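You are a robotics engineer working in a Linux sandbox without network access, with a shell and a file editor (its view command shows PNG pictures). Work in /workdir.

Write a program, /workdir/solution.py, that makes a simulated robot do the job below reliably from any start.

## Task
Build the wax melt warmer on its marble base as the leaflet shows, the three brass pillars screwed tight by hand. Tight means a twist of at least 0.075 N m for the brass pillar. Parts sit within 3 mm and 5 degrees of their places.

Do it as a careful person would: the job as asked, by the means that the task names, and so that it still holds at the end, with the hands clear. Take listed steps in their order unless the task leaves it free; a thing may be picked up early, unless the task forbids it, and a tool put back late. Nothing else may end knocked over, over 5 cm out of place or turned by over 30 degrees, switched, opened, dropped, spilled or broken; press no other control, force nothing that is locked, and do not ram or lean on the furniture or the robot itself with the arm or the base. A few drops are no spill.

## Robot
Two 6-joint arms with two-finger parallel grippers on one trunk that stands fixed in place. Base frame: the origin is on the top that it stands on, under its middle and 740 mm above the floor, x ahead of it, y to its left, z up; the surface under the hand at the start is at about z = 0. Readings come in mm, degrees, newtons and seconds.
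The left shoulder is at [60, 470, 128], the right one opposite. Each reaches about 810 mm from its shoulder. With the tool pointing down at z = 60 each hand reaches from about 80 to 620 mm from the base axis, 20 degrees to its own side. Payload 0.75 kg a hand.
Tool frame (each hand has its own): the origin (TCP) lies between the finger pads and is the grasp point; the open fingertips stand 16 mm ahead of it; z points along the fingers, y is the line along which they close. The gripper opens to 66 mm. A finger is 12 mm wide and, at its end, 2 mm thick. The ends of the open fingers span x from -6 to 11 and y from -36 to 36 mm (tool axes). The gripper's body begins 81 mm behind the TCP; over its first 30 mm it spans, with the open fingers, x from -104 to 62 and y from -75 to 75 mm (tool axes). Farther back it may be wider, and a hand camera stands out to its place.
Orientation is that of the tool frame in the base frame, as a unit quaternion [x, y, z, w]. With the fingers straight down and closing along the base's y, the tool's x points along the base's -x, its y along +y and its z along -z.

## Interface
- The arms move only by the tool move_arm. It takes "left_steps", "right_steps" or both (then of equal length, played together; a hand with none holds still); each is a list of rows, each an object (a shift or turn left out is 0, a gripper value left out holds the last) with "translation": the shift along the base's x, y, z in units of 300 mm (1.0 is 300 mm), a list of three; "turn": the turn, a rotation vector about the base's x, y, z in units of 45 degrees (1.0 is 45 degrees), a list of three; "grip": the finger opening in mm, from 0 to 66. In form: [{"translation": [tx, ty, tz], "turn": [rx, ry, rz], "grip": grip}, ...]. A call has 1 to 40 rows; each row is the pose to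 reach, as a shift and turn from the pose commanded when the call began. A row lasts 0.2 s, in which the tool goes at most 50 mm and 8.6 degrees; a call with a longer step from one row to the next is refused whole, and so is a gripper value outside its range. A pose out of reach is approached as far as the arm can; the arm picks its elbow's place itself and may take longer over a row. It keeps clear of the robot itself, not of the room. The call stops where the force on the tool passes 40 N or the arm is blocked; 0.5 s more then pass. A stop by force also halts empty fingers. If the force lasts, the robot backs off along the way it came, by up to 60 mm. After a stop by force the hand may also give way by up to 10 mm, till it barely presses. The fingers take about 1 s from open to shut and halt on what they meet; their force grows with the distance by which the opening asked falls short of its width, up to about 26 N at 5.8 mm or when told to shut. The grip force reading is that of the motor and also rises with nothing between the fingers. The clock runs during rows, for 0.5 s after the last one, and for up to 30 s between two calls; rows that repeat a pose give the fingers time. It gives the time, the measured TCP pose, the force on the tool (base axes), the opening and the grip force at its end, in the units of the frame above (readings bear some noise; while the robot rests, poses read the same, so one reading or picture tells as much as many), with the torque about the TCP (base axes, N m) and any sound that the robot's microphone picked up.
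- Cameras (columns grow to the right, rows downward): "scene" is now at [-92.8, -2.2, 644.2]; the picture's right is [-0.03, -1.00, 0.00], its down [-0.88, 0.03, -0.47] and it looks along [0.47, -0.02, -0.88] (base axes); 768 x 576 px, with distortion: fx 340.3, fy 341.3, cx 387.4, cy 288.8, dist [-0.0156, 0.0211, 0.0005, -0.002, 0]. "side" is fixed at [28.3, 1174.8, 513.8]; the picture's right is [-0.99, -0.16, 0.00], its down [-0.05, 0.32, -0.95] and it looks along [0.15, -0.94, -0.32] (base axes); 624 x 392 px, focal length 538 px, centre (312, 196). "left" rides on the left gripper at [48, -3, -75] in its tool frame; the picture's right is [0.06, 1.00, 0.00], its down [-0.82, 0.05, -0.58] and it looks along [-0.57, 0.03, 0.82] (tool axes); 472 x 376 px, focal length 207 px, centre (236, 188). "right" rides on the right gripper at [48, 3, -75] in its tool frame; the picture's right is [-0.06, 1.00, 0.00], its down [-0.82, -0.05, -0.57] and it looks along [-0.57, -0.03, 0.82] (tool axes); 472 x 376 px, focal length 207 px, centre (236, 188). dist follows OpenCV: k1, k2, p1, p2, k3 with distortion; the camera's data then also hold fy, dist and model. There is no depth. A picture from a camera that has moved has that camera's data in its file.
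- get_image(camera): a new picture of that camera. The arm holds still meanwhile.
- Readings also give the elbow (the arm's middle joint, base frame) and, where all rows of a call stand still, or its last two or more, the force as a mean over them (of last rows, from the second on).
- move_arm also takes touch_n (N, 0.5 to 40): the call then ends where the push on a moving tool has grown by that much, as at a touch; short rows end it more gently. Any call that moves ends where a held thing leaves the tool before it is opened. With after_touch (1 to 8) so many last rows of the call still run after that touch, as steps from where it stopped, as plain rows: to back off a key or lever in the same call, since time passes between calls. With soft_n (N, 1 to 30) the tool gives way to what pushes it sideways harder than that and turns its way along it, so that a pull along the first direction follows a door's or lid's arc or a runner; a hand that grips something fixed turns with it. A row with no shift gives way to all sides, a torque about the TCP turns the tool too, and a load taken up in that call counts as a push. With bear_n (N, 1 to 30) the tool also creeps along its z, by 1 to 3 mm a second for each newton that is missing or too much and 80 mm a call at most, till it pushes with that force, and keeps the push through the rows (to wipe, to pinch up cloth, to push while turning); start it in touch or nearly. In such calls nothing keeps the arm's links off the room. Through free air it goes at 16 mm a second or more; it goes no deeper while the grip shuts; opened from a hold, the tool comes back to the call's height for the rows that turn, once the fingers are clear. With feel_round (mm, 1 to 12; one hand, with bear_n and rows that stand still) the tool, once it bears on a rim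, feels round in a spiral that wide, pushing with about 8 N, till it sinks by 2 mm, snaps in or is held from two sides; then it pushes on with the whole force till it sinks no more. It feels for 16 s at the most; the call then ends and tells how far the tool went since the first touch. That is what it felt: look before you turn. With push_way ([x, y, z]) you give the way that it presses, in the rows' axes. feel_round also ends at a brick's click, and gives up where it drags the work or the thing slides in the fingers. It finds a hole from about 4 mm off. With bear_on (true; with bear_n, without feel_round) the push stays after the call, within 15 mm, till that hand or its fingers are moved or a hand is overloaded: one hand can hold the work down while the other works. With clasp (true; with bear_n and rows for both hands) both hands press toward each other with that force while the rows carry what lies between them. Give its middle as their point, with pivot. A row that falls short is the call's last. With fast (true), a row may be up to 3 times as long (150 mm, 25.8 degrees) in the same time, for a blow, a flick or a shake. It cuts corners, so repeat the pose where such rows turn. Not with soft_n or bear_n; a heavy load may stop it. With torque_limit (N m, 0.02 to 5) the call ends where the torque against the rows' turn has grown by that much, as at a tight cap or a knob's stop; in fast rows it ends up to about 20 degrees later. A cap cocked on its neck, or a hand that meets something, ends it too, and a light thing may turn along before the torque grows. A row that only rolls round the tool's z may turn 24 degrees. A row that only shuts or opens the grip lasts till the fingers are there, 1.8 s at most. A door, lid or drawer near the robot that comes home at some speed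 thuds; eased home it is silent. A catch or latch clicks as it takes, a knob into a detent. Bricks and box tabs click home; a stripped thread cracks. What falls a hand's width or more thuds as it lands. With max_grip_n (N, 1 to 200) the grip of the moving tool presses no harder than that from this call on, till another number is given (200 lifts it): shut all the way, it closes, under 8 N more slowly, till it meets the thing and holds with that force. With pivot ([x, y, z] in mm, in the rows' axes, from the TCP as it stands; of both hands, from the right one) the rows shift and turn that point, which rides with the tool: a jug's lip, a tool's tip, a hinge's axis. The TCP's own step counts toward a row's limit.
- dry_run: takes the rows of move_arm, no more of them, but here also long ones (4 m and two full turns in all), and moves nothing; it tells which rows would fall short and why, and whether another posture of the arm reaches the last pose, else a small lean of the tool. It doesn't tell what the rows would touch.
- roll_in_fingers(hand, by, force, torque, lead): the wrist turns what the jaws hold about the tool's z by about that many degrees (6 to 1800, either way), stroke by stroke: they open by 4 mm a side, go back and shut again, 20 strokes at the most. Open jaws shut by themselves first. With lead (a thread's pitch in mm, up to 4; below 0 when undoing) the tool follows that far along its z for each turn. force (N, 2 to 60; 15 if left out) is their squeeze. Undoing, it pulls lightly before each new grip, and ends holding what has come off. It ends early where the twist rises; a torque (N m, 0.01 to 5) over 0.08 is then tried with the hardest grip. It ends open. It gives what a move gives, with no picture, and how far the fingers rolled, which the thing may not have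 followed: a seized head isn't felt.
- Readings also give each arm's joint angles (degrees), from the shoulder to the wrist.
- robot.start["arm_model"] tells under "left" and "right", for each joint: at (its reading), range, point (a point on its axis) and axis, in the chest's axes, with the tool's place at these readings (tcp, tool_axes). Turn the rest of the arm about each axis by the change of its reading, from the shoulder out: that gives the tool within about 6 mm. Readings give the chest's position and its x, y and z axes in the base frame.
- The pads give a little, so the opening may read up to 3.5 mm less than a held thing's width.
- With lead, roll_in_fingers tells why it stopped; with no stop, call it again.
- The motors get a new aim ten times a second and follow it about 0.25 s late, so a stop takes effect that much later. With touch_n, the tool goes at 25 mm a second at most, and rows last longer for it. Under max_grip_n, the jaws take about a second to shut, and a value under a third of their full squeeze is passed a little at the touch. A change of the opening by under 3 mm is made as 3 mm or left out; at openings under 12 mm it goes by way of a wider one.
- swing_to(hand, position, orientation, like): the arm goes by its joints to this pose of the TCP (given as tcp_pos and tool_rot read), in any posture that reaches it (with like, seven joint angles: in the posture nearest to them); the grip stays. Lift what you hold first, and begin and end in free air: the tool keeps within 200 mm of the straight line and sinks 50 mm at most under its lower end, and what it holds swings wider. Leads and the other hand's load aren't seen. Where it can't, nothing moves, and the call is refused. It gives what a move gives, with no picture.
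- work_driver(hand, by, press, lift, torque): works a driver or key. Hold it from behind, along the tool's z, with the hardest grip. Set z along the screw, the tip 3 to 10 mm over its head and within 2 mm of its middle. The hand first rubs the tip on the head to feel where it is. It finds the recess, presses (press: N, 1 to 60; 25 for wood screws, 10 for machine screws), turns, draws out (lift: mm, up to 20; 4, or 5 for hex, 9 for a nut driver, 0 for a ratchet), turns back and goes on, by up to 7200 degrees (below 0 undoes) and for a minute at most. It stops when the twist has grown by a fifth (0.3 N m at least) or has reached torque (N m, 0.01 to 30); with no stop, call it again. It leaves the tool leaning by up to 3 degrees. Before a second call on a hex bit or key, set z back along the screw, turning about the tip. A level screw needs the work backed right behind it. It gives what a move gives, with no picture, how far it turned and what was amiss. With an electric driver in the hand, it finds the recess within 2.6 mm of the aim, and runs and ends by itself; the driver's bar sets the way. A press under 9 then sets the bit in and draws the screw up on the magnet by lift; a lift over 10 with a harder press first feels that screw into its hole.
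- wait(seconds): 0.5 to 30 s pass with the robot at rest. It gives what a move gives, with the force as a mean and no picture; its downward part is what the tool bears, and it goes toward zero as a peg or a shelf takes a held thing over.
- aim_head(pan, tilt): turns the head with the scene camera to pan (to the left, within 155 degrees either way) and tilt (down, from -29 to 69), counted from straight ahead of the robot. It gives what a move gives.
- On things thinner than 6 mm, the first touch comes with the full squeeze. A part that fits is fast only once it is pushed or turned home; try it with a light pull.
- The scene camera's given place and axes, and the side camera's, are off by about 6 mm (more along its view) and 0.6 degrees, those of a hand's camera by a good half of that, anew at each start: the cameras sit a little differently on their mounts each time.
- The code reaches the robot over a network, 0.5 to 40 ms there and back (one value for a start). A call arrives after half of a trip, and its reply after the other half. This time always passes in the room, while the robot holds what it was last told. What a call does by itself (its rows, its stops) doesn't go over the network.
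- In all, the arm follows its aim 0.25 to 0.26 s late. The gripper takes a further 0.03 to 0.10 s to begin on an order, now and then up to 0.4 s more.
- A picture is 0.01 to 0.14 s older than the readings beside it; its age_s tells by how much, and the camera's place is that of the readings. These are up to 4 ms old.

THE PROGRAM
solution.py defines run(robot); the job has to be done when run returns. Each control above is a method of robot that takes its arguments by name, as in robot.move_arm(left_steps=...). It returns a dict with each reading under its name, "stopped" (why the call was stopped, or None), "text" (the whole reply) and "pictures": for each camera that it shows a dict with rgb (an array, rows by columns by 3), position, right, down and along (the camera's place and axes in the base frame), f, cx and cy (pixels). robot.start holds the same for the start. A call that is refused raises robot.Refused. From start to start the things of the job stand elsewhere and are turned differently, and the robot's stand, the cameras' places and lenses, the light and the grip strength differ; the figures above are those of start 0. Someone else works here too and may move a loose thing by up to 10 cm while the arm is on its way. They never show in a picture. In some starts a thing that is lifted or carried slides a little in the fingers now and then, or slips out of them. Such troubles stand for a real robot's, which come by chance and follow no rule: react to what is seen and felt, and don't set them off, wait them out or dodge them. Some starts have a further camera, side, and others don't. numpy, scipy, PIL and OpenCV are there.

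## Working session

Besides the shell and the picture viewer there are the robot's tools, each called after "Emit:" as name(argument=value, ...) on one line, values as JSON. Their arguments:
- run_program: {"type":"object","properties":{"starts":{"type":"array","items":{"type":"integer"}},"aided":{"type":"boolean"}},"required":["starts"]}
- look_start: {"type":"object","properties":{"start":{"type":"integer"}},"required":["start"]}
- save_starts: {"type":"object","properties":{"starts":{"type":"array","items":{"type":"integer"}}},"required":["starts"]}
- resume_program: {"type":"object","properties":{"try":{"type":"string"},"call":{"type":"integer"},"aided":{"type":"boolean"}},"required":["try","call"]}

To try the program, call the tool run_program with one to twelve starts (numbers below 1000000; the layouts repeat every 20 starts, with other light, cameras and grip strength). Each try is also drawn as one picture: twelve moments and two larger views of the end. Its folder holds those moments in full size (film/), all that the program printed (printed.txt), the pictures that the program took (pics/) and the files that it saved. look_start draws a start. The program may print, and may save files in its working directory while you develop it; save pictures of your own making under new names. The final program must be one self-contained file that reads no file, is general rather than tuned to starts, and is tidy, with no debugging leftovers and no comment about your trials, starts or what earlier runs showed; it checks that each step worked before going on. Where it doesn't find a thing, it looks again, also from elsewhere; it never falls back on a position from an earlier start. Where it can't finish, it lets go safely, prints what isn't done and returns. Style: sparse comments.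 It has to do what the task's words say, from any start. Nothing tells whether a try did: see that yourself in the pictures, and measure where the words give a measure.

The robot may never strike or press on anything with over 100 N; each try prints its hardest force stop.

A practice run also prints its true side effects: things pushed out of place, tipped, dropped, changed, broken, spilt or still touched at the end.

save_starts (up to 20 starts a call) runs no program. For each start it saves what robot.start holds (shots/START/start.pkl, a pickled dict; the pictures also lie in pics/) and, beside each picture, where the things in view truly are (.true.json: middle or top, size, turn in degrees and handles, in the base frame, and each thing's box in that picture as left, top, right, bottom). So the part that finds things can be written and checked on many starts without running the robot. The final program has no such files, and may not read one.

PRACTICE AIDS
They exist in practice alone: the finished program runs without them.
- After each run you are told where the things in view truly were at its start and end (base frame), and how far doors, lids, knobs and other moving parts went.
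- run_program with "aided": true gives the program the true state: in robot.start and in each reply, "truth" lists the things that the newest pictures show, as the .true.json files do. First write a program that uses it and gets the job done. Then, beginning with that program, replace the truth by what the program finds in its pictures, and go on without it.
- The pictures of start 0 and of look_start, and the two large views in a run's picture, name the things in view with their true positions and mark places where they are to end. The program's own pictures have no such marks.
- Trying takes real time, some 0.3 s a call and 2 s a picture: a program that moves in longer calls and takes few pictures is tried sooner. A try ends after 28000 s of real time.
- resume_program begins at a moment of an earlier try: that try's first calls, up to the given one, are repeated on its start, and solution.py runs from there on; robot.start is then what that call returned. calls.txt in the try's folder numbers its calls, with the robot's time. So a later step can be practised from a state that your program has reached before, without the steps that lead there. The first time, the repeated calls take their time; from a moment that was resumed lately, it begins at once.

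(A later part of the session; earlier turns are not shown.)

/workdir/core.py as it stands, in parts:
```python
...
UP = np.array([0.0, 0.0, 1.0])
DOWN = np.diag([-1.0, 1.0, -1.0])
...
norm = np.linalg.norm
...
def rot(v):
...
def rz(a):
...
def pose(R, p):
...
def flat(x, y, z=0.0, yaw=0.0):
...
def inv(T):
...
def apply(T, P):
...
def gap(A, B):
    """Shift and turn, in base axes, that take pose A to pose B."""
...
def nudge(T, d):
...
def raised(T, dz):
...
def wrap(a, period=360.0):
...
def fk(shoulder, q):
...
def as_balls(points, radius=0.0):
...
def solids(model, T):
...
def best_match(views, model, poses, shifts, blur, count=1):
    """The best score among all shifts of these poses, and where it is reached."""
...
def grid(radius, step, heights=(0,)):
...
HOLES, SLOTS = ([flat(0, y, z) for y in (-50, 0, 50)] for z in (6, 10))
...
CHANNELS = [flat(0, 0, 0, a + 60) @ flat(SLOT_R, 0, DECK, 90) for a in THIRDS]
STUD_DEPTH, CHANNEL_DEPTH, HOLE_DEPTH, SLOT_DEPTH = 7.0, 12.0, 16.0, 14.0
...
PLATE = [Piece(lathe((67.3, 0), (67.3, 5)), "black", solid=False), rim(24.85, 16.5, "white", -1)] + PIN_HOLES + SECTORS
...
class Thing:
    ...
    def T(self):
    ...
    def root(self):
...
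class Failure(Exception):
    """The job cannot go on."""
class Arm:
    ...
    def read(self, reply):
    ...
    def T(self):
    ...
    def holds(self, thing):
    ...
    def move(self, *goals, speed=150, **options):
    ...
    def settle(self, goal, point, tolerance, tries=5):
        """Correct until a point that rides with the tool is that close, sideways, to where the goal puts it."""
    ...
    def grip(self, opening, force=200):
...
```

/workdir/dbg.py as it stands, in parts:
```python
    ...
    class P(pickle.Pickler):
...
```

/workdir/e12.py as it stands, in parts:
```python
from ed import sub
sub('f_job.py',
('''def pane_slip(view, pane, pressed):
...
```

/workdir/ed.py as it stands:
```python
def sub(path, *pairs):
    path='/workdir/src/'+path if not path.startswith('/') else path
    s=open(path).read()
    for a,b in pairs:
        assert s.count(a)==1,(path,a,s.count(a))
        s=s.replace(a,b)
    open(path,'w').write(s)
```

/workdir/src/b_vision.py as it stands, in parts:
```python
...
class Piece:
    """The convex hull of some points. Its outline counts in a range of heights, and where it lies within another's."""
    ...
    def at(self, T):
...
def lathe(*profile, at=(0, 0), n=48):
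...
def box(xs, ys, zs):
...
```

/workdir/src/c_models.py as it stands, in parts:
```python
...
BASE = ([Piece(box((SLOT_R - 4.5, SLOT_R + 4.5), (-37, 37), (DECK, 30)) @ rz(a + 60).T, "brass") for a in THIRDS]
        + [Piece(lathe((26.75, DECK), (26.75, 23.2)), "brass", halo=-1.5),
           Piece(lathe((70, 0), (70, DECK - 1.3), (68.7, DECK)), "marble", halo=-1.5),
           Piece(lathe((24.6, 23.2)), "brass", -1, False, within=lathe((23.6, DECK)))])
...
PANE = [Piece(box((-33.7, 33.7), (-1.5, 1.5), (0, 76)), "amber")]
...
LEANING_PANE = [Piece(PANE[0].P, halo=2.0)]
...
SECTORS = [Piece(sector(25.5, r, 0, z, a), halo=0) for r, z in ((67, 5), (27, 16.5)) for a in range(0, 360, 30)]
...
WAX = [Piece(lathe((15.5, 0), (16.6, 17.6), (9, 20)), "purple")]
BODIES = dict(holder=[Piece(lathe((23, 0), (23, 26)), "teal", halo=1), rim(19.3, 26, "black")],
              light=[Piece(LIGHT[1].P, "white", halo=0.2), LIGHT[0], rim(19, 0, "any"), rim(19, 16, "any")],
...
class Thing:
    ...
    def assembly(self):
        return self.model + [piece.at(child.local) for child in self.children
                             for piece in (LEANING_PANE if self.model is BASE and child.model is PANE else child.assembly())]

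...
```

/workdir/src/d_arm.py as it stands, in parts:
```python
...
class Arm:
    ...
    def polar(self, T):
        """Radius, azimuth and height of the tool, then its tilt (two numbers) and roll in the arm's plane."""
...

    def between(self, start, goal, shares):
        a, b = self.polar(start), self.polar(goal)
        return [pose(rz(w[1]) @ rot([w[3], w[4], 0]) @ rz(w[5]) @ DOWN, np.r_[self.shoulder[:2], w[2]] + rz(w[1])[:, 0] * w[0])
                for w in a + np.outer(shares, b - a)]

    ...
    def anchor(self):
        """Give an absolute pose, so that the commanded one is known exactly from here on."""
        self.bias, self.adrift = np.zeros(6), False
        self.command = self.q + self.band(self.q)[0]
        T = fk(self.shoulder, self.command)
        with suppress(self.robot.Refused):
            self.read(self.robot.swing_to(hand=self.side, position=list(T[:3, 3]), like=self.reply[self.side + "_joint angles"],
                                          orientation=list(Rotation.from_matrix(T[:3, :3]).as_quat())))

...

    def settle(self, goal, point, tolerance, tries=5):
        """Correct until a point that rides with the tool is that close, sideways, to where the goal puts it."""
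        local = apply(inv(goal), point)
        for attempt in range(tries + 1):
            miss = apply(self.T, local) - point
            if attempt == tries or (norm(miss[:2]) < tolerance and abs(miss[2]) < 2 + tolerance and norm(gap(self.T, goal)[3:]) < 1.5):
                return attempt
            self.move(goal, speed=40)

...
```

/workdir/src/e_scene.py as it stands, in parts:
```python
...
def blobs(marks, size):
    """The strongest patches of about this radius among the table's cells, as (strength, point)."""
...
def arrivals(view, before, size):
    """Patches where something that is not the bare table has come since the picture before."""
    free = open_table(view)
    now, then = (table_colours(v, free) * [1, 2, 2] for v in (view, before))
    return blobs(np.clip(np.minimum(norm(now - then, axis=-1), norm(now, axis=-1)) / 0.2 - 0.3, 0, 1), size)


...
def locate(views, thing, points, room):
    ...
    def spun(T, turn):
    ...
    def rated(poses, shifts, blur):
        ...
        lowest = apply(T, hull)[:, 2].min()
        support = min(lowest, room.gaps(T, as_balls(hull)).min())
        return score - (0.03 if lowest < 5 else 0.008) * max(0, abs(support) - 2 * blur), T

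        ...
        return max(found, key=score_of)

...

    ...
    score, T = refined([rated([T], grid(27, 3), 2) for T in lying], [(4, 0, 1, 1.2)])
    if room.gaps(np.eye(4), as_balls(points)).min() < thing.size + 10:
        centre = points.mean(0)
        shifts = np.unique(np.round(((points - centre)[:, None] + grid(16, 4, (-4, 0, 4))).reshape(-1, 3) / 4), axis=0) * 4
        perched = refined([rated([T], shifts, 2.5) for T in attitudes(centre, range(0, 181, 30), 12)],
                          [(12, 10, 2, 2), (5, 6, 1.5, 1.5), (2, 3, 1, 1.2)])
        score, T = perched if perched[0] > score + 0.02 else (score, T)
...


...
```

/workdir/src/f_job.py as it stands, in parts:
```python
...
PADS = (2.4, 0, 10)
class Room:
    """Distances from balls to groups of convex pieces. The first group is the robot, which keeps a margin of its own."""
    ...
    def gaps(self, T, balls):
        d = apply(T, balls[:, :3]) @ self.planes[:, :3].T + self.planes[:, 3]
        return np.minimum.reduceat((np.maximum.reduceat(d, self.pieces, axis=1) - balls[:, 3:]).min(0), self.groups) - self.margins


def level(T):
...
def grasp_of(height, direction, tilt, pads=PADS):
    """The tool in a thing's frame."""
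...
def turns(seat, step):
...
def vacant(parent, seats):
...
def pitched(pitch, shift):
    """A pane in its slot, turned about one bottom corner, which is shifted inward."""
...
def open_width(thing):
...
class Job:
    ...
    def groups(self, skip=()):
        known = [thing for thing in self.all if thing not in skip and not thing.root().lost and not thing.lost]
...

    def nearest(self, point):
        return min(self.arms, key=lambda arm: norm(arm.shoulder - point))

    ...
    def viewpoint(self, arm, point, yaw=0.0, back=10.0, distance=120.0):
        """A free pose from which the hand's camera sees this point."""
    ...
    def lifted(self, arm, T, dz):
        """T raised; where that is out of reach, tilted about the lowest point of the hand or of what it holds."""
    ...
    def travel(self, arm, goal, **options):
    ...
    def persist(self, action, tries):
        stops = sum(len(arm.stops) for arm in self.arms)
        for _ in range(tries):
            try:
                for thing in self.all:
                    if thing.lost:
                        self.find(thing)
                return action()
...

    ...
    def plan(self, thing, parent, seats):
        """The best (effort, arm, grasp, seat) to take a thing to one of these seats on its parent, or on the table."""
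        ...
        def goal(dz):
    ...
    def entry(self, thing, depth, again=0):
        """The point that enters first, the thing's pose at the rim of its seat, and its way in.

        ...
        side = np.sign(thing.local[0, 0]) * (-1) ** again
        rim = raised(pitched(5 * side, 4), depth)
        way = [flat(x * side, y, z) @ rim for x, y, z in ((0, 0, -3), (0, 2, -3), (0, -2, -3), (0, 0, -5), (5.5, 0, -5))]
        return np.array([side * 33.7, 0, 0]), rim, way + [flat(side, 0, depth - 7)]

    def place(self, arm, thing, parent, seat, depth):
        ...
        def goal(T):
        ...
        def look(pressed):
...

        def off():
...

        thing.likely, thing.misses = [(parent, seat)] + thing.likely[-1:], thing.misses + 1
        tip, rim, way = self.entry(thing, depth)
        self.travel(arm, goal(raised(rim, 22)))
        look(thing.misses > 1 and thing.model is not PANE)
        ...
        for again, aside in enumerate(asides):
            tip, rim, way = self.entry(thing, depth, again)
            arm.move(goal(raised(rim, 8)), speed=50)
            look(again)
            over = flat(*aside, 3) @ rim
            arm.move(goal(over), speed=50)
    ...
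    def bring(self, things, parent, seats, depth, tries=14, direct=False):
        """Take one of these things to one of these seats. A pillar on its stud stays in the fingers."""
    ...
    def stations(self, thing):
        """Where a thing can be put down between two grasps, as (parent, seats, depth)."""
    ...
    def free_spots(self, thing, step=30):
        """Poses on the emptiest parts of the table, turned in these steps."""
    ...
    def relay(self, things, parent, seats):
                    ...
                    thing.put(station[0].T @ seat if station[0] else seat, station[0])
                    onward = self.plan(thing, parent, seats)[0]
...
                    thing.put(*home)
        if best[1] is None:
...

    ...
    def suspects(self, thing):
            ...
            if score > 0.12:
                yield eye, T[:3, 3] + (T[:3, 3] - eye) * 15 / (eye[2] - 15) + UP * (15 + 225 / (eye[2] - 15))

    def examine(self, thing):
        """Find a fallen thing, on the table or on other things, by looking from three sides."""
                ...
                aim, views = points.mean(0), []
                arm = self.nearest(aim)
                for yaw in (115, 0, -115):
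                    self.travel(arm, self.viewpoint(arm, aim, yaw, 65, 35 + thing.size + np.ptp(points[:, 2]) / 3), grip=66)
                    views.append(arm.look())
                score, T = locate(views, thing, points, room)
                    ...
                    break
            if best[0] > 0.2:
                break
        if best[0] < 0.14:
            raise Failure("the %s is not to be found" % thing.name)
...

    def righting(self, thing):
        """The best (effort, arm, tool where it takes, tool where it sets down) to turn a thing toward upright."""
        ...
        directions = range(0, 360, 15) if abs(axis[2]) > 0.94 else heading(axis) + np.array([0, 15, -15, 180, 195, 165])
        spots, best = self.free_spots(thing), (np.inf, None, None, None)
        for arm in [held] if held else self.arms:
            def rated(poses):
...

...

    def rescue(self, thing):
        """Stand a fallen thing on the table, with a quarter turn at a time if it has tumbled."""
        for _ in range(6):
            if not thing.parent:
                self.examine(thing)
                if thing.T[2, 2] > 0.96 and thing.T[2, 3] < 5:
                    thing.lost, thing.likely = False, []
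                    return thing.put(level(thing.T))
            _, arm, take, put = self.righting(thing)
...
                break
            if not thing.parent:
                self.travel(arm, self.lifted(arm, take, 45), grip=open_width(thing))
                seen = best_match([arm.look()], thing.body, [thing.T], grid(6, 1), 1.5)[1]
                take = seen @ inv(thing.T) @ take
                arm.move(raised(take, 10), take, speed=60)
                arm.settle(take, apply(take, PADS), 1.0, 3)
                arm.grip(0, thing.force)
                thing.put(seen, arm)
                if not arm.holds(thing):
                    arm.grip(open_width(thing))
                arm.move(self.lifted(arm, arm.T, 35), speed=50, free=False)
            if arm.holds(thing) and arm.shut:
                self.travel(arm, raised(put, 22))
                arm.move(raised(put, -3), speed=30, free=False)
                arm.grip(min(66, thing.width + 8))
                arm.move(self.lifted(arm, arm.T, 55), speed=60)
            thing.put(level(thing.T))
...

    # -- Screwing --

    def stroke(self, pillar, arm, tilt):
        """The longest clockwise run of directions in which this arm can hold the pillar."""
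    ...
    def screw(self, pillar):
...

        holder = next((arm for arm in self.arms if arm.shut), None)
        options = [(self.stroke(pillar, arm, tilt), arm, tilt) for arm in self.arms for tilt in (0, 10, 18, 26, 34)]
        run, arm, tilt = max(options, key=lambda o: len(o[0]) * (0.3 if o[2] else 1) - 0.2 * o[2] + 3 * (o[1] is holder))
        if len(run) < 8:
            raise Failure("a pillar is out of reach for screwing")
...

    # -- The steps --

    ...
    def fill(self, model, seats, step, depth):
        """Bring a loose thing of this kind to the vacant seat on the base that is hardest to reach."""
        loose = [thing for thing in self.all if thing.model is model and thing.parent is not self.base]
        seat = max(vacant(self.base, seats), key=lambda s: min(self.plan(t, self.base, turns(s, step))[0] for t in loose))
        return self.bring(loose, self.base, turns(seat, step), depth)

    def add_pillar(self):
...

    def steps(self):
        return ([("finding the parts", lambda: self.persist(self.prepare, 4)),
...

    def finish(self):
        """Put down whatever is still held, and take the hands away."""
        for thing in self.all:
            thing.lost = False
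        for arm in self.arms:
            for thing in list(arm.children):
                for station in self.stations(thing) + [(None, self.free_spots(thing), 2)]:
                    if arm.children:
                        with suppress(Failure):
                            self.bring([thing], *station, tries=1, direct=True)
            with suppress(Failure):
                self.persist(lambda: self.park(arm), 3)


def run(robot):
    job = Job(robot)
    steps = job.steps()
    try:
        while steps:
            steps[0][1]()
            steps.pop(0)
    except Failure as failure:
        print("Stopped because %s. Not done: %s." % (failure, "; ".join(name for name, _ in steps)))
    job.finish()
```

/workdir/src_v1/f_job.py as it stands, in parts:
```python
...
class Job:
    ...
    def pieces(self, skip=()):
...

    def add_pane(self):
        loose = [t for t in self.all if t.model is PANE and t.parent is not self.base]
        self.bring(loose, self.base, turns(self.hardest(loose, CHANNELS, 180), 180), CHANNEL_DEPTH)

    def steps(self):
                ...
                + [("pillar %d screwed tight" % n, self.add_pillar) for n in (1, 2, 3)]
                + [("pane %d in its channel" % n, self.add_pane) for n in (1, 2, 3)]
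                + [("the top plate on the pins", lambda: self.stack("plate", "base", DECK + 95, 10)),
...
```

```bash
cd /workdir; cp -r src src_v2; python3 - <<'E'
from ed import sub
sub('f_job.py',("if best[0] > 0.2:\n                break\n        if best[0] < 0.14:","if best[0] > 0.22:\n                break\n        if best[0] < 0.19:"),
("""    def rescue(self, thing):""","""    def set_down(self, arm, thing):
        \"\"\"Put a held thing on a free part of the table, as nearly upright as the arm can.\"\"\"
        put = self.righting(thing)[3]
        if put is None:
            raise Failure("there is no room to put down the %s" % thing.name)
        self.travel(arm, raised(put, 22))
        arm.move(raised(put, -3), speed=30, free=False)
        arm.grip(min(66, thing.width + 8))
        thing.put(level(thing.T))
        arm.move(self.lifted(arm, arm.T, 55), speed=60)

    def rescue(self, thing):"""))
s=open('src/f_job.py').read()
a=s.index('    def rescue('); b=s.index('    # -- Screwing')
s=s[:a]+'''    def rescue(self, thing):
        """Stand a fallen thing on the table, with a quarter turn at a time if it has tumbled."""
        for _ in range(6):
            if thing.parent in self.arms:
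                self.set_down(thing.parent, thing)
            thing.put(thing.T)
            self.examine(thing)
            if thing.T[2, 2] > 0.96 and thing.T[2, 3] < 5:
                thing.lost, thing.likely = False, []
                return thing.put(level(thing.T))
            _, arm, take, _ = self.righting(thing)
            if arm is None or (thing.model is PLATE and thing.T[2, 2] < 0.1):
                break
            self.travel(arm, self.lifted(arm, take, 45), grip=open_width(thing))
            seen = best_match([arm.look()], thing.body, [thing.T], grid(6, 1), 1.5)[1]
            take = seen @ inv(thing.T) @ take
            arm.move(raised(take, 10), take, speed=60)
            arm.settle(take, apply(take, PADS), 1.0, 3)
            arm.grip(0, thing.force)
            if arm.holds(thing):
                thing.put(seen, arm)
            else:
                arm.grip(open_width(thing))
            arm.move(self.lifted(arm, arm.T, 35), speed=50, free=False)
        raise Failure("the fallen %s cannot be stood up" % thing.name)

'''+s[b:]
a=s.index('    def finish(')
s=s[:a]+'''    def finish(self):
        """Put down whatever is still held, and take the hands away."""
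        def safely(action, *args):
            for thing in self.all:
                thing.lost = False
            with suppress(Failure):
                self.persist(lambda: action(*args), 2)

        def let_go(arm, station):
            if arm.children and station:
                self.bring(arm.children[:], *station, tries=1, direct=True)
            elif arm.children:
                self.set_down(arm, arm.children[0])

        safely(self.recover)
        for arm in self.arms:
            for station in self.stations(arm.children[0]) + [None] if arm.children else ():
                safely(let_go, arm, station)
            safely(self.park, arm)


def run(robot):
    job = Job(robot)
    steps = job.steps()
    try:
        while steps:
            steps[0][1]()
            steps.pop(0)
    except Exception as reason:
        print("Stopped: %s. Not done: %s." % (reason, "; ".join(name for name, _ in steps)))
    job.finish()
'''
open('src/f_job.py','w').write(s)
E
awk 'length>120 {print FILENAME":"FNR": "length}' src/*.py | wc -l; awk 'length>120 {print FILENAME":"FNR":"$0}' src/[a-e]*.py | sed 's/^src.//'
```

```text
35
b_vision.py:8:             black=(0, 0, 0, -0.6), white=(-0.5, -0.7, 1.2, 0), china=(-0.5, -0.7, 1.2, 0.3), any=(-0.5, -0.7, 1.2, 0.5))
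b_vision.py:100:    return map_coordinates(image, [uv[..., 1].ravel(), uv[..., 0].ravel()], order=1, mode="nearest").reshape(uv.shape[:-1])
c_models.py:19:    return np.array([rz(angle + a) @ [r, 0, z] for a in (-15, 15) for r in (r0, r1 / np.cos(np.radians(15))) for z in (z0, z1)])
c_models.py:43:              plate=PLATE[:2] + SECTORS[:12] + [Piece(lathe((27.75, 5), (27.75, 16.5)), "any", halo=-3, heights=(6, 20))], wax=WAX)
c_models.py:101:        return np.vstack([piece.P[::1 + len(piece.P) // 24] for piece in self.model] + [np.outer(range(0, int(self.height), 15), UP)])
c_models.py:108:                             for piece in (LEANING_PANE if self.model is BASE and child.model is PANE else child.assembly())]
d_arm.py:86:        return [pose(rz(w[1]) @ rot([w[3], w[4], 0]) @ rz(w[5]) @ DOWN, np.r_[self.shoulder[:2], w[2]] + rz(w[1])[:, 0] * w[0])
d_arm.py:106:            self.read(self.robot.swing_to(hand=self.side, position=list(T[:3, 3]), like=self.reply[self.side + "_joint angles"],
d_arm.py:115:            n = int(max(norm(step[:3]) / 45, norm(step[3:]) / 7.5) if (a[:5] != b[:5]).any() else abs(b[5] - a[5]) / 23) + 1
d_arm.py:175:            if attempt == tries or (norm(miss[:2]) < tolerance and abs(miss[2]) < 2 + tolerance and norm(gap(self.T, goal)[3:]) < 1.5):
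d_arm.py:201:    """Fit joint offsets and mounts to (arm, joint angles, base in the camera's frame). Gives the base and the worst miss."""
d_arm.py:206:        return np.concatenate([gap(base, fk(arm.shoulder, q + own[arm][:6]) @ nudge(arm.finger_mount, own[arm][6:]) @ seen)
e_scene.py:99:            found = [rated([spun(T, spin) for spin in spins], shifts, blur) for _, T in sorted(found, key=score_of)[-keep:]]
e_scene.py:109:        shifts = np.unique(np.round(((points - centre)[:, None] + grid(16, 4, (-4, 0, 4))).reshape(-1, 3) / 4), axis=0) * 4
```

```bash
cd /workdir; python3 - <<'E'
from ed import sub
sub('b_vision.py',("""             black=(0, 0, 0, -0.6), white=(-0.5, -0.7, 1.2, 0), china=(-0.5, -0.7, 1.2, 0.3), any=(-0.5, -0.7, 1.2, 0.5))""",
"""             black=(0, 0, 0, -0.6), white=(-0.5, -0.7, 1.2, 0), china=(-0.5, -0.7, 1.2, 0.3),
             any=(-0.5, -0.7, 1.2, 0.5))"""),
("""    return map_coordinates(image, [uv[..., 1].ravel(), uv[..., 0].ravel()], order=1, mode="nearest").reshape(uv.shape[:-1])""",
"""    return map_coordinates(image, uv.reshape(-1, 2).T[::-1], order=1, mode="nearest").reshape(uv.shape[:-1])"""))
sub('c_models.py',("""    return np.array([rz(angle + a) @ [r, 0, z] for a in (-15, 15) for r in (r0, r1 / np.cos(np.radians(15))) for z in (z0, z1)])""",
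"""    section = box((r0, r1 / np.cos(np.radians(15))), [0], (z0, z1))
    return np.vstack([section @ rz(angle + a).T for a in (-15, 15)])"""),
("""              plate=PLATE[:2] + SECTORS[:12] + [Piece(lathe((27.75, 5), (27.75, 16.5)), "any", halo=-3, heights=(6, 20))], wax=WAX)""",
"""              plate=PLATE[:2] + SECTORS[:12] + [COLLAR], wax=WAX)"""),
("""BODIES = dict(""","""COLLAR = Piece(lathe((27.75, 5), (27.75, 16.5)), "any", halo=-3, heights=(6, 20))
# The round things as they show from any side, for when they have fallen.
BODIES = dict("""),
("""        return np.vstack([piece.P[::1 + len(piece.P) // 24] for piece in self.model] + [np.outer(range(0, int(self.height), 15), UP)])""",
"""        axis = np.outer(range(0, int(self.height), 15), UP)
        return np.vstack([piece.P[::1 + len(piece.P) // 24] for piece in self.model] + [axis])"""),
("""        return self.model + [piece.at(child.local) for child in self.children
                             for piece in (LEANING_PANE if self.model is BASE and child.model is PANE else child.assembly())]""",
"""        pieces = list(self.model)
        for child in self.children:
            model = LEANING_PANE if self.model is BASE and child.model is PANE else child.assembly()
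            pieces += [piece.at(child.local) for piece in model]
        return pieces"""))
sub('d_arm.py',("""    def between(self, start, goal, shares):
        a, b = self.polar(start), self.polar(goal)
        return [pose(rz(w[1]) @ rot([w[3], w[4], 0]) @ rz(w[5]) @ DOWN, np.r_[self.shoulder[:2], w[2]] + rz(w[1])[:, 0] * w[0])
                for w in a + np.outer(shares, b - a)]""",
"""    def between(self, start, goal, shares):
        a, b = self.polar(start), self.polar(goal)
        return [flat(*self.shoulder[:2], z, azimuth) @ pose(rot([*tilt, 0]) @ rz(roll) @ DOWN, [radius, 0, 0])
                for radius, azimuth, z, *tilt, roll in a + np.outer(shares, b - a)]"""),
("""        T = fk(self.shoulder, self.command)
        with suppress(self.robot.Refused):
            self.read(self.robot.swing_to(hand=self.side, position=list(T[:3, 3]), like=self.reply[self.side + "_joint angles"],
                                          orientation=list(Rotation.from_matrix(T[:3, :3]).as_quat())))""",
"""        T, like = fk(self.shoulder, self.command), self.reply[self.side + "_joint angles"]
        turn = Rotation.from_matrix(T[:3, :3]).as_quat()
        with suppress(self.robot.Refused):
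            self.read(self.robot.swing_to(hand=self.side, position=list(T[:3, 3]), orientation=list(turn), like=like))"""),
("""            n = int(max(norm(step[:3]) / 45, norm(step[3:]) / 7.5) if (a[:5] != b[:5]).any() else abs(b[5] - a[5]) / 23) + 1
""","""            only_rolls = (a[:5] == b[:5]).all()
            n = 1 + int(abs(b[5] - a[5]) / 23 if only_rolls else max(norm(step[:3]) / 45, norm(step[3:]) / 7.5))
"""),
("""        for attempt in range(tries + 1):
            miss = apply(self.T, local) - point
            if attempt == tries or (norm(miss[:2]) < tolerance and abs(miss[2]) < 2 + tolerance and norm(gap(self.T, goal)[3:]) < 1.5):
                return attempt
""","""        for _ in range(tries):
            miss = apply(self.T, local) - point
            if norm(miss[:2]) < tolerance and abs(miss[2]) < 2 + tolerance and norm(gap(self.T, goal)[3:]) < 1.5:
                break
"""),
("def settle(self, goal, point, tolerance, tries=5):","def settle(self, goal, point, tolerance, tries=3):"),
("""    \"\"\"Fit joint offsets and mounts to (arm, joint angles, base in the camera's frame). Gives the base and the worst miss.\"\"\"""",
"""    \"\"\"Fit joint offsets and mounts to (arm, joint angles, base as seen). Gives the base and the worst miss.\"\"\""""),
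("""        return np.concatenate([gap(base, fk(arm.shoulder, q + own[arm][:6]) @ nudge(arm.finger_mount, own[arm][6:]) @ seen)
                               / [0.5, 0.5, 0.8, 0.4, 0.4, 0.25] for arm, q, seen in sightings] + [x[:-3] / doubt])""",
"""        gaps = [gap(base, fk(arm.shoulder, q + own[arm][:6]) @ nudge(arm.finger_mount, own[arm][6:]) @ seen)
                for arm, q, seen in sightings]
        return np.r_[np.divide(gaps, [0.5, 0.5, 0.8, 0.4, 0.4, 0.25]).ravel(), x[:-3] / doubt]"""))
sub('e_scene.py',("""            found = [rated([spun(T, spin) for spin in spins], shifts, blur) for _, T in sorted(found, key=score_of)[-keep:]]""",
"""            kept = sorted(found, key=score_of)[-keep:]
            found = [rated([spun(T, spin) for spin in spins], shifts, blur) for _, T in kept]"""),
("""        centre = points.mean(0)
        shifts = np.unique(np.round(((points - centre)[:, None] + grid(16, 4, (-4, 0, 4))).reshape(-1, 3) / 4), axis=0) * 4
""","""        centre = points.mean(0)
        shifts = np.vstack([point - centre + grid(16, 4, (-4, 0, 4)) for point in points])
        shifts = np.unique(np.round(shifts / 4), axis=0) * 4
"""))
E
grep -n "settle(" src/f_job.py; awk 'length>120 {print FNR":"$0}' src/f_job.py src/[a-e]*.py
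```

```text
417:            arm.settle(goal(clear), apply(goal(clear), UP * 16), 1.0, 3)
419:        arm.settle(goal(0), apply(goal(0), UP * 8), 1.0, 4)
495:            arm.settle(goal(over), apply(target() @ over, tip), 0.7, 3)
652:            arm.settle(take, apply(take, PADS), 1.0, 3)
705:                arm.settle(hold(first), hold(first)[:3, 3], 0.9, 3)
10:    """Distances from balls to groups of convex pieces. The first group is the robot, which keeps a margin of its own."""
19:        return np.minimum.reduceat((np.maximum.reduceat(d, self.pieces, axis=1) - balls[:, 3:]).min(0), self.groups) - self.margins
59:        fall[:, 2] *= open_sight & (uv[:, 1, 1, 2, 0, 1] > uv[:, 2, 0, 0, 0, 1])  # the top corner may hide the bottom one
126:        for spot in [np.clip(near, [160, -400, 0], [500, 400, 0])] + [np.array([x, y, 0]) for y in (0, 280, -280) for x in (220, 420)]:
212:        """Look whether a thing sits where it was put, first from where this arm is. If not, note where it is or that it is lost."""
301:        start, room, balls = arm.T, Room(self.groups(arm.children)), self.balls(arm, max(arm.opening, options.get("grip", 0)))
365:        return 0.2 * (np.maximum(0, 16 - gaps) ** 2).sum() + 0.05 * roll + 0.15 * far + 0.01 * max(0, far - 20) ** 2 + 25 * stops
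380:                        awkward += max(0, 20 - abs(wrap(direction - 60, 120)))  # its holes would be out of the camera's sight
462:        way = [flat(x * side, y, z) @ rim for x, y, z in ((0, 0, -3), (0, 2, -3), (0, -2, -3), (0, 0, -5), (5.5, 0, -5))]
488:        asides = [(0, 0)] * 3 + [(0, 1.5), (0, -1.5), (1.5, 0), (-1.5, 0)] * (thing.model is not PANE or thing.misses > 2)
503:                down = norm(off()[:2]) < (1.3 if thing.model is WAX else 3) and off()[2] < (4.5 if thing.model is WAX else 3.5)
516:            (_, arm, grasp, seat), thing = min(((self.plan(t, parent, seats), t) for t in things), key=lambda r: r[0][0])
517:            if not direct and (arm is None or (thing.parent is arm and thing.misses > (0 if thing.model is PLATE else 2))):
543:            return [(rack, turns(seat, 180), depth) for rack, seats, depth in ((self.base, CHANNELS, CHANNEL_DEPTH), (stand, SLOTS, SLOT_DEPTH))
564:                    best = min(best, (there + onward + 50 * (station[0] is not self.base), thing, station), key=score_of)
577:                yield from ((eye, point) for strength, point in arrivals(view, self.before, thing.size) if strength > 0.1)
592:                    self.travel(arm, self.viewpoint(arm, aim, yaw, 65, 35 + thing.size + np.ptp(points[:, 2]) / 3), grip=66)
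615:            takes = [(0, arm.T)] if held else rated(flat(*point) @ grasp_of(10, d, tilt) for d in directions for tilt in tilts)
683:        run, arm, tilt = max(options, key=lambda o: len(o[0]) * (0.3 if o[2] else 1) - 0.2 * o[2] + 3 * (o[1] is holder))
758:        seat = max(vacant(self.base, seats), key=lambda s: min(self.plan(t, self.base, turns(s, step))[0] for t in loose))
777:                + [("pane %d in its channel" % n, lambda: self.fill(PANE, CHANNELS, 180, CHANNEL_DEPTH)) for n in (1, 2, 3)]
```

```bash
cd /workdir; python3 - <<'E'
from ed import sub
import re
s=open('src/f_job.py').read()
s=re.sub(r'(settle\(.*, \d\.\d), 3\)',r'\1)',s)
s=re.sub(r'Room\(self\.groups\(((?:[^()]|\([^()]*\))*)\)\)',r'self.room(\1)',s)
s=re.sub(r'room\.gaps\((T|np\.eye\(4\)), (balls|ball)\)\.min\(\)',r'room.clearance(\1, \2)',s)
s=re.sub(r'sum\(self\.groups\(((?:\[thing\])?)\), \[\]\)',r'self.known(\1)',s)
open('src/f_job.py','w').write(s)
sub('e_scene.py',("room.gaps(T, as_balls(hull)).min()","room.clearance(T, as_balls(hull))"),("room.gaps(np.eye(4), as_balls(points)).min()","room.clearance(np.eye(4), as_balls(points))"))
sub('f_job.py',
('''"""Distances from balls to groups of convex pieces. The first group is the robot, which keeps a margin of its own."""''','''"""Distances from balls to groups of convex pieces. The first group is the robot, which keeps an extra margin."""'''),
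("""        d = apply(T, balls[:, :3]) @ self.planes[:, :3].T + self.planes[:, 3]
        return np.minimum.reduceat((np.maximum.reduceat(d, self.pieces, axis=1) - balls[:, 3:]).min(0), self.groups) - self.margins
""","""        to_planes = apply(T, balls[:, :3]) @ self.planes[:, :3].T + self.planes[:, 3]
        to_pieces = np.maximum.reduceat(to_planes, self.pieces, axis=1) - balls[:, 3:]
        return np.minimum.reduceat(to_pieces.min(0), self.groups) - self.margins

    def clearance(self, T, balls):
        return self.gaps(T, balls).min()
"""),
("""        fall[:, 2] *= open_sight & (uv[:, 1, 1, 2, 0, 1] > uv[:, 2, 0, 0, 0, 1])  # the top corner may hide the bottom one
""","""        below_top = uv[:, 1, 1, 2, 0, 1] > uv[:, 2, 0, 0, 0, 1]  # else the top corner hides the bottom one
        fall[:, 2] *= open_sight & below_top
"""),
("""    def nearest(self, point):""","""    def room(self, skip=()):
        return Room(self.groups(skip))

    def known(self, skip=()):
        return sum(self.groups(skip), [])

    def nearest(self, point):"""),
("""        known = [thing for thing in self.all if thing not in skip and not thing.root().lost and not thing.lost]
        return [self.fixed, self.scenery] + [solids(thing.model, thing.T) for thing in known]""",
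"""        there = [thing for thing in self.all if thing not in skip and not thing.root().lost and not thing.lost]
        return [self.fixed, self.scenery] + [solids(thing.model, thing.T) for thing in there]"""),
("""        for spot in [np.clip(near, [160, -400, 0], [500, 400, 0])] + [np.array([x, y, 0]) for y in (0, 280, -280) for x in (220, 420)]:
""","""        sweep = [np.array([x, y, 0]) for y in (0, 280, -280) for x in (220, 420)]
        for spot in [np.clip(near, [160, -400, 0], [500, 400, 0])] + sweep:
"""),
('''"""Look whether a thing sits where it was put, first from where this arm is. If not, note where it is or that it is lost."""''',
 '''"""Look whether a thing sits where it was put, first from where this arm is.

        If it does not, note where it is or that it is lost."""'''),
("""        start, room, balls = arm.T, self.room(arm.children), self.balls(arm, max(arm.opening, options.get("grip", 0)))
""","""        start, room = arm.T, self.room(arm.children)
        balls = self.balls(arm, max(arm.opening, options.get("grip", 0)))
"""),
("""        return 0.2 * (np.maximum(0, 16 - gaps) ** 2).sum() + 0.05 * roll + 0.15 * far + 0.01 * max(0, far - 20) ** 2 + 25 * stops
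""","""        tight = (np.maximum(0, 16 - gaps) ** 2).sum()
        return 0.2 * tight + 0.05 * roll + 0.15 * far + 0.01 * max(0, far - 20) ** 2 + 25 * stops
"""),
("""                        awkward += max(0, 20 - abs(wrap(direction - 60, 120)))  # its holes would be out of the camera's sight
""","""                        awkward += max(0, 20 - abs(wrap(direction - 60, 120)))  # no pin hole would be in sight
"""),
("""        way = [flat(x * side, y, z) @ rim for x, y, z in ((0, 0, -3), (0, 2, -3), (0, -2, -3), (0, 0, -5), (5.5, 0, -5))]
""","""        feel = ((0, 0, -3), (0, 2, -3), (0, -2, -3), (0, 0, -5), (5.5, 0, -5))
        way = [flat(x * side, y, z) @ mouth for x, y, z in feel]
"""),
("        rim = raised(pitched(5 * side, 4), depth)","        mouth = raised(pitched(5 * side, 4), depth)"),
("np.array([side * 33.7, 0, 0]), rim, way","np.array([side * 33.7, 0, 0]), mouth, way"),
("the thing's pose at the rim of its seat","the thing's pose at the mouth of its seat"),
("""        tip, rim, way = self.entry(thing, depth)
        self.travel(arm, goal(raised(rim, 22)))""","""        tip, mouth, way = self.entry(thing, depth)
        self.travel(arm, goal(raised(mouth, 22)))"""),
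("""        asides = [(0, 0)] * 3 + [(0, 1.5), (0, -1.5), (1.5, 0), (-1.5, 0)] * (thing.model is not PANE or thing.misses > 2)
""","""        asides = [(0, 0)] * 3
        if thing.model is not PANE or thing.misses > 2:
            asides += [(0, 1.5), (0, -1.5), (1.5, 0), (-1.5, 0)]
"""),
("""            tip, rim, way = self.entry(thing, depth, again)
            arm.move(goal(raised(rim, 8)), speed=50)""","""            tip, mouth, way = self.entry(thing, depth, again)
            arm.move(goal(raised(mouth, 8)), speed=50)"""),
("over = flat(*aside, 3) @ rim","over = flat(*aside, 3) @ mouth"),
("""                down = norm(off()[:2]) < (1.3 if thing.model is WAX else 3) and off()[2] < (4.5 if thing.model is WAX else 3.5)
""","""                beside, above = (1.3, 4.5) if thing.model is WAX else (3, 3.5)
                down = norm(off()[:2]) < beside and off()[2] < above
"""),
("""            (_, arm, grasp, seat), thing = min(((self.plan(t, parent, seats), t) for t in things), key=lambda r: r[0][0])
            if not direct and (arm is None or (thing.parent is arm and thing.misses > (0 if thing.model is PLATE else 2))):
""","""            _, arm, grasp, seat, thing = min((self.plan(t, parent, seats) + (t,) for t in things), key=score_of)
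            stuck = thing.parent is arm and thing.misses > (0 if thing.model is PLATE else 2)
            if not direct and (arm is None or stuck):
"""),
("""            return [(rack, turns(seat, 180), depth) for rack, seats, depth in ((self.base, CHANNELS, CHANNEL_DEPTH), (stand, SLOTS, SLOT_DEPTH))
                    for seat in vacant(rack, seats)]""","""            racks = (self.base, CHANNELS, CHANNEL_DEPTH), (stand, SLOTS, SLOT_DEPTH)
            return [(rack, turns(seat, 180), depth) for rack, seats, depth in racks for seat in vacant(rack, seats)]"""),
("""                    onward = self.plan(thing, parent, seats)[0]
                    best = min(best, (there + onward + 50 * (station[0] is not self.base), thing, station), key=score_of)
""","""                    onward = self.plan(thing, parent, seats)[0] + 50 * (station[0] is not self.base)
                    best = min(best, (there + onward, thing, station), key=score_of)
"""),
("""                yield from ((eye, point) for strength, point in arrivals(view, self.before, thing.size) if strength > 0.1)
""","""                yield from ((eye, spot) for spot in arrivals(view, self.before, thing.size))
"""),
("""                yield eye, T[:3, 3] + (T[:3, 3] - eye) * 15 / (eye[2] - 15) + UP * (15 + 225 / (eye[2] - 15))
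""","""                yield eye, eye + (apply(T, UP * 15) - eye) * eye[2] / (eye[2] - 15)
"""),
("""                arm = self.nearest(aim)
                for yaw in (115, 0, -115):
                    self.travel(arm, self.viewpoint(arm, aim, yaw, 65, 35 + thing.size + np.ptp(points[:, 2]) / 3), grip=66)
""","""                arm, distance = self.nearest(aim), 35 + thing.size + np.ptp(points[:, 2]) / 3
                for yaw in (115, 0, -115):
                    self.travel(arm, self.viewpoint(arm, aim, yaw, 65, distance), grip=66)
"""),
("""            takes = [(0, arm.T)] if held else rated(flat(*point) @ grasp_of(10, d, tilt) for d in directions for tilt in tilts)
""","""            takes = [(0, arm.T)] if held else rated(grips)
"""),
("""        spots, best = self.free_spots(thing), (np.inf, None, None, None)
""","""        grips = [flat(*point) @ grasp_of(10, direction, tilt) for direction in directions for tilt in tilts]
        spots, best = self.free_spots(thing), (np.inf, None, None, None)
"""),
("""        options = [(self.stroke(pillar, arm, tilt), arm, tilt) for arm in self.arms for tilt in (0, 10, 18, 26, 34)]
        run, arm, tilt = max(options, key=lambda o: len(o[0]) * (0.3 if o[2] else 1) - 0.2 * o[2] + 3 * (o[1] is holder))
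""","""        options = [(self.stroke(pillar, arm, tilt), arm, tilt) for arm in self.arms for tilt in (0, 10, 18, 26, 34)]
        span, arm, tilt = max(options, key=lambda option: merit(*option))
"""),
("""        holder = next(""","""        def merit(span, arm, tilt):
            return len(span) * (0.3 if tilt else 1) - 0.2 * tilt + 3 * (arm is holder)

        holder = next("""),
("""        loose = [thing for thing in self.all if thing.model is model and thing.parent is not self.base]
        seat = max(vacant(self.base, seats), key=lambda s: min(self.plan(t, self.base, turns(s, step))[0] for t in loose))
        return self.bring(loose, self.base, turns(seat, step), depth)""",
"""        loose = [thing for thing in self.all if thing.model is model and thing.parent is not self.base]
        choices = [turns(seat, step) for seat in vacant(self.base, seats)]
        hardest = max(choices, key=lambda choice: min(self.plan(thing, self.base, choice)[0] for thing in loose))
        return self.bring(loose, self.base, hardest, depth)"""),
("""    def steps(self):""","""    def add_pane(self):
        self.fill(PANE, CHANNELS, 180, CHANNEL_DEPTH)

    def steps(self):"""),
("""n, lambda: self.fill(PANE, CHANNELS, 180, CHANNEL_DEPTH)) for""","""n, self.add_pane) for"""),
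)
sub('e_scene.py',("""    return blobs(np.clip(np.minimum(norm(now - then, axis=-1), norm(now, axis=-1)) / 0.2 - 0.3, 0, 1), size)
""","""    change = np.minimum(norm(now - then, axis=-1), norm(now, axis=-1))
    return [spot for strength, spot in blobs(np.clip(change / 0.2 - 0.3, 0, 1), size) if strength > 0.1]
"""),('"""Patches where something','"""Spots where something'))
s=open('src/f_job.py').read()
a=s.index('    def stroke('); b=s.index('    # -- The steps')
t=re.sub(r'\brun\b(?! of| a pillar)','span',s[a:b]); s=s[:a]+t+s[b:]
open('src/f_job.py','w').write(s)
E
awk 'length>120 {print FILENAME":"FNR":"$0}' src/*.py; sed -n '/# -- Screwing/,/# -- The steps/p' src/f_job.py
```

```text
    # -- Screwing --

    def stroke(self, pillar, arm, tilt):
        """The longest clockwise run of directions in which this arm can hold the pillar."""
        room, balls = self.room([pillar, self.base]), hand_balls(24)
        foot, best, span = flat(*pillar.T[:3, 3]), [], []
        for direction in arm.azimuth(foot[:3, 3]) + np.arange(150, -151, -5):
            T = foot @ grasp_of(SCREW_GRIP, direction, tilt)
            span = span + [direction] if arm.reaches(T, 1) and room.clearance(T, balls) > 6 else []
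            best = max(best, span, key=len)
        return best

    def screw(self, pillar):
        """Run a pillar down in strokes until it seats, twist it as hard as the fingers can, and test the twist."""
        def grasp(direction):
            return grasp_of(SCREW_GRIP, direction, tilt, PADS if tilt else (1.5, 0, 10))

        def hold(direction):
            return flat(*pillar.T[:3, 3]) @ grasp(direction)

        def merit(span, arm, tilt):
            return len(span) * (0.3 if tilt else 1) - 0.2 * tilt + 3 * (arm is holder)

        holder = next((arm for arm in self.arms if arm.shut), None)
        options = [(self.stroke(pillar, arm, tilt), arm, tilt) for arm in self.arms for tilt in (0, 10, 18, 26, 34)]
        span, arm, tilt = max(options, key=lambda option: merit(*option))
        if len(span) < 8:
            raise Failure("a pillar is out of reach for screwing")
        if arm is not holder:
            if holder:
                self.withdraw(holder, pillar)
            self.approach(arm, pillar, flat(0, 0, 0, -heading(pillar.T[:, 0])) @ grasp(span[0]), 30)
        stage, test, early = 0, 0.09, 0
        for _ in range(45):
            sweep, step, limit = ((300, 15, 0.05), (30, 5, 0.14), (30, 5, test))[stage]
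            now = span[0] + wrap(heading(-arm.T[:, 0]) - span[0] + 150) - 150
            first = min(span[0], max(now, span[-1] + sweep))
            last = max(span[-1], first - sweep)
            arm.grip(24)
            if not tilt and lean(arm.T) < 2:
                arm.roll(arm.command[5] + now - first)
            else:
                arm.move(hold(first), speed=110)
            self.sight(arm.look(), self.base, 4, TRACKING)
            miss = gap(arm.T, hold(first))
            if norm(miss[:2]) > 1.2 or abs(miss[2]) > 5 or norm(miss[3:5]) > 1.2:
                arm.move(hold(first), speed=60)
                arm.settle(hold(first), hold(first)[:3, 3], 0.9)
            arm.relax(0.4, grip=0, max_grip_n=200)
            if arm.opening > pillar.width:
                arm.grip(0)
            if not arm.holds(pillar):
                pillar.lost = True
                raise Trouble("the fingers missed the pillar")
            begun = heading(-arm.T[:, 0])
            if tilt:
                poses = [hold(d) for d in np.linspace(first, last, int((first - last) / min(step, 7)) + 2)[1:]]
                felt = not arm.follow(poses, free=False, torque_limit=limit)
            else:
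                felt = not arm.roll(arm.command[5] + first - last, step, torque_limit=limit)
            pillar.turned += wrap(begun - heading(-arm.T[:, 0]) - 150) + 150
            pillar.local = flat(*pillar.local[:2, 3], DECK + max(0, 3 - pillar.turned / 360))
            if stage == 2 and felt:
                self.withdraw(arm, pillar)
                if not self.seated(arm, pillar):
                    raise Trouble("a pillar does not sit right")
                return
            if stage == 2:
                stage, test = 0, max(0.078, test - 0.006)
            elif stage == 0 and felt and pillar.turned < 900 and early < 4:
                early += 1
            elif felt or stage == 1:
                stage += 1
        raise Trouble("a pillar does not get tight")

    # -- The steps --
```

```bash
cd /workdir && cat build.sh && ./build.sh dbg.py && wc -l src/*.py solution.py && python3 -c "import solution" && (python3 -m pyflakes core.py 2>&1 | head -20)
```

```text
#!/bin/sh
cd /workdir
cat src/*.py > core.py
cat core.py "$@" > solution.py
   109 src/a_kin.py
   218 src/b_vision.py
   121 src/c_models.py
   216 src/d_arm.py
   134 src/e_scene.py
   841 src/f_job.py
  1761 solution.py
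  3400 total
python3.13: No module named pyflakes
```

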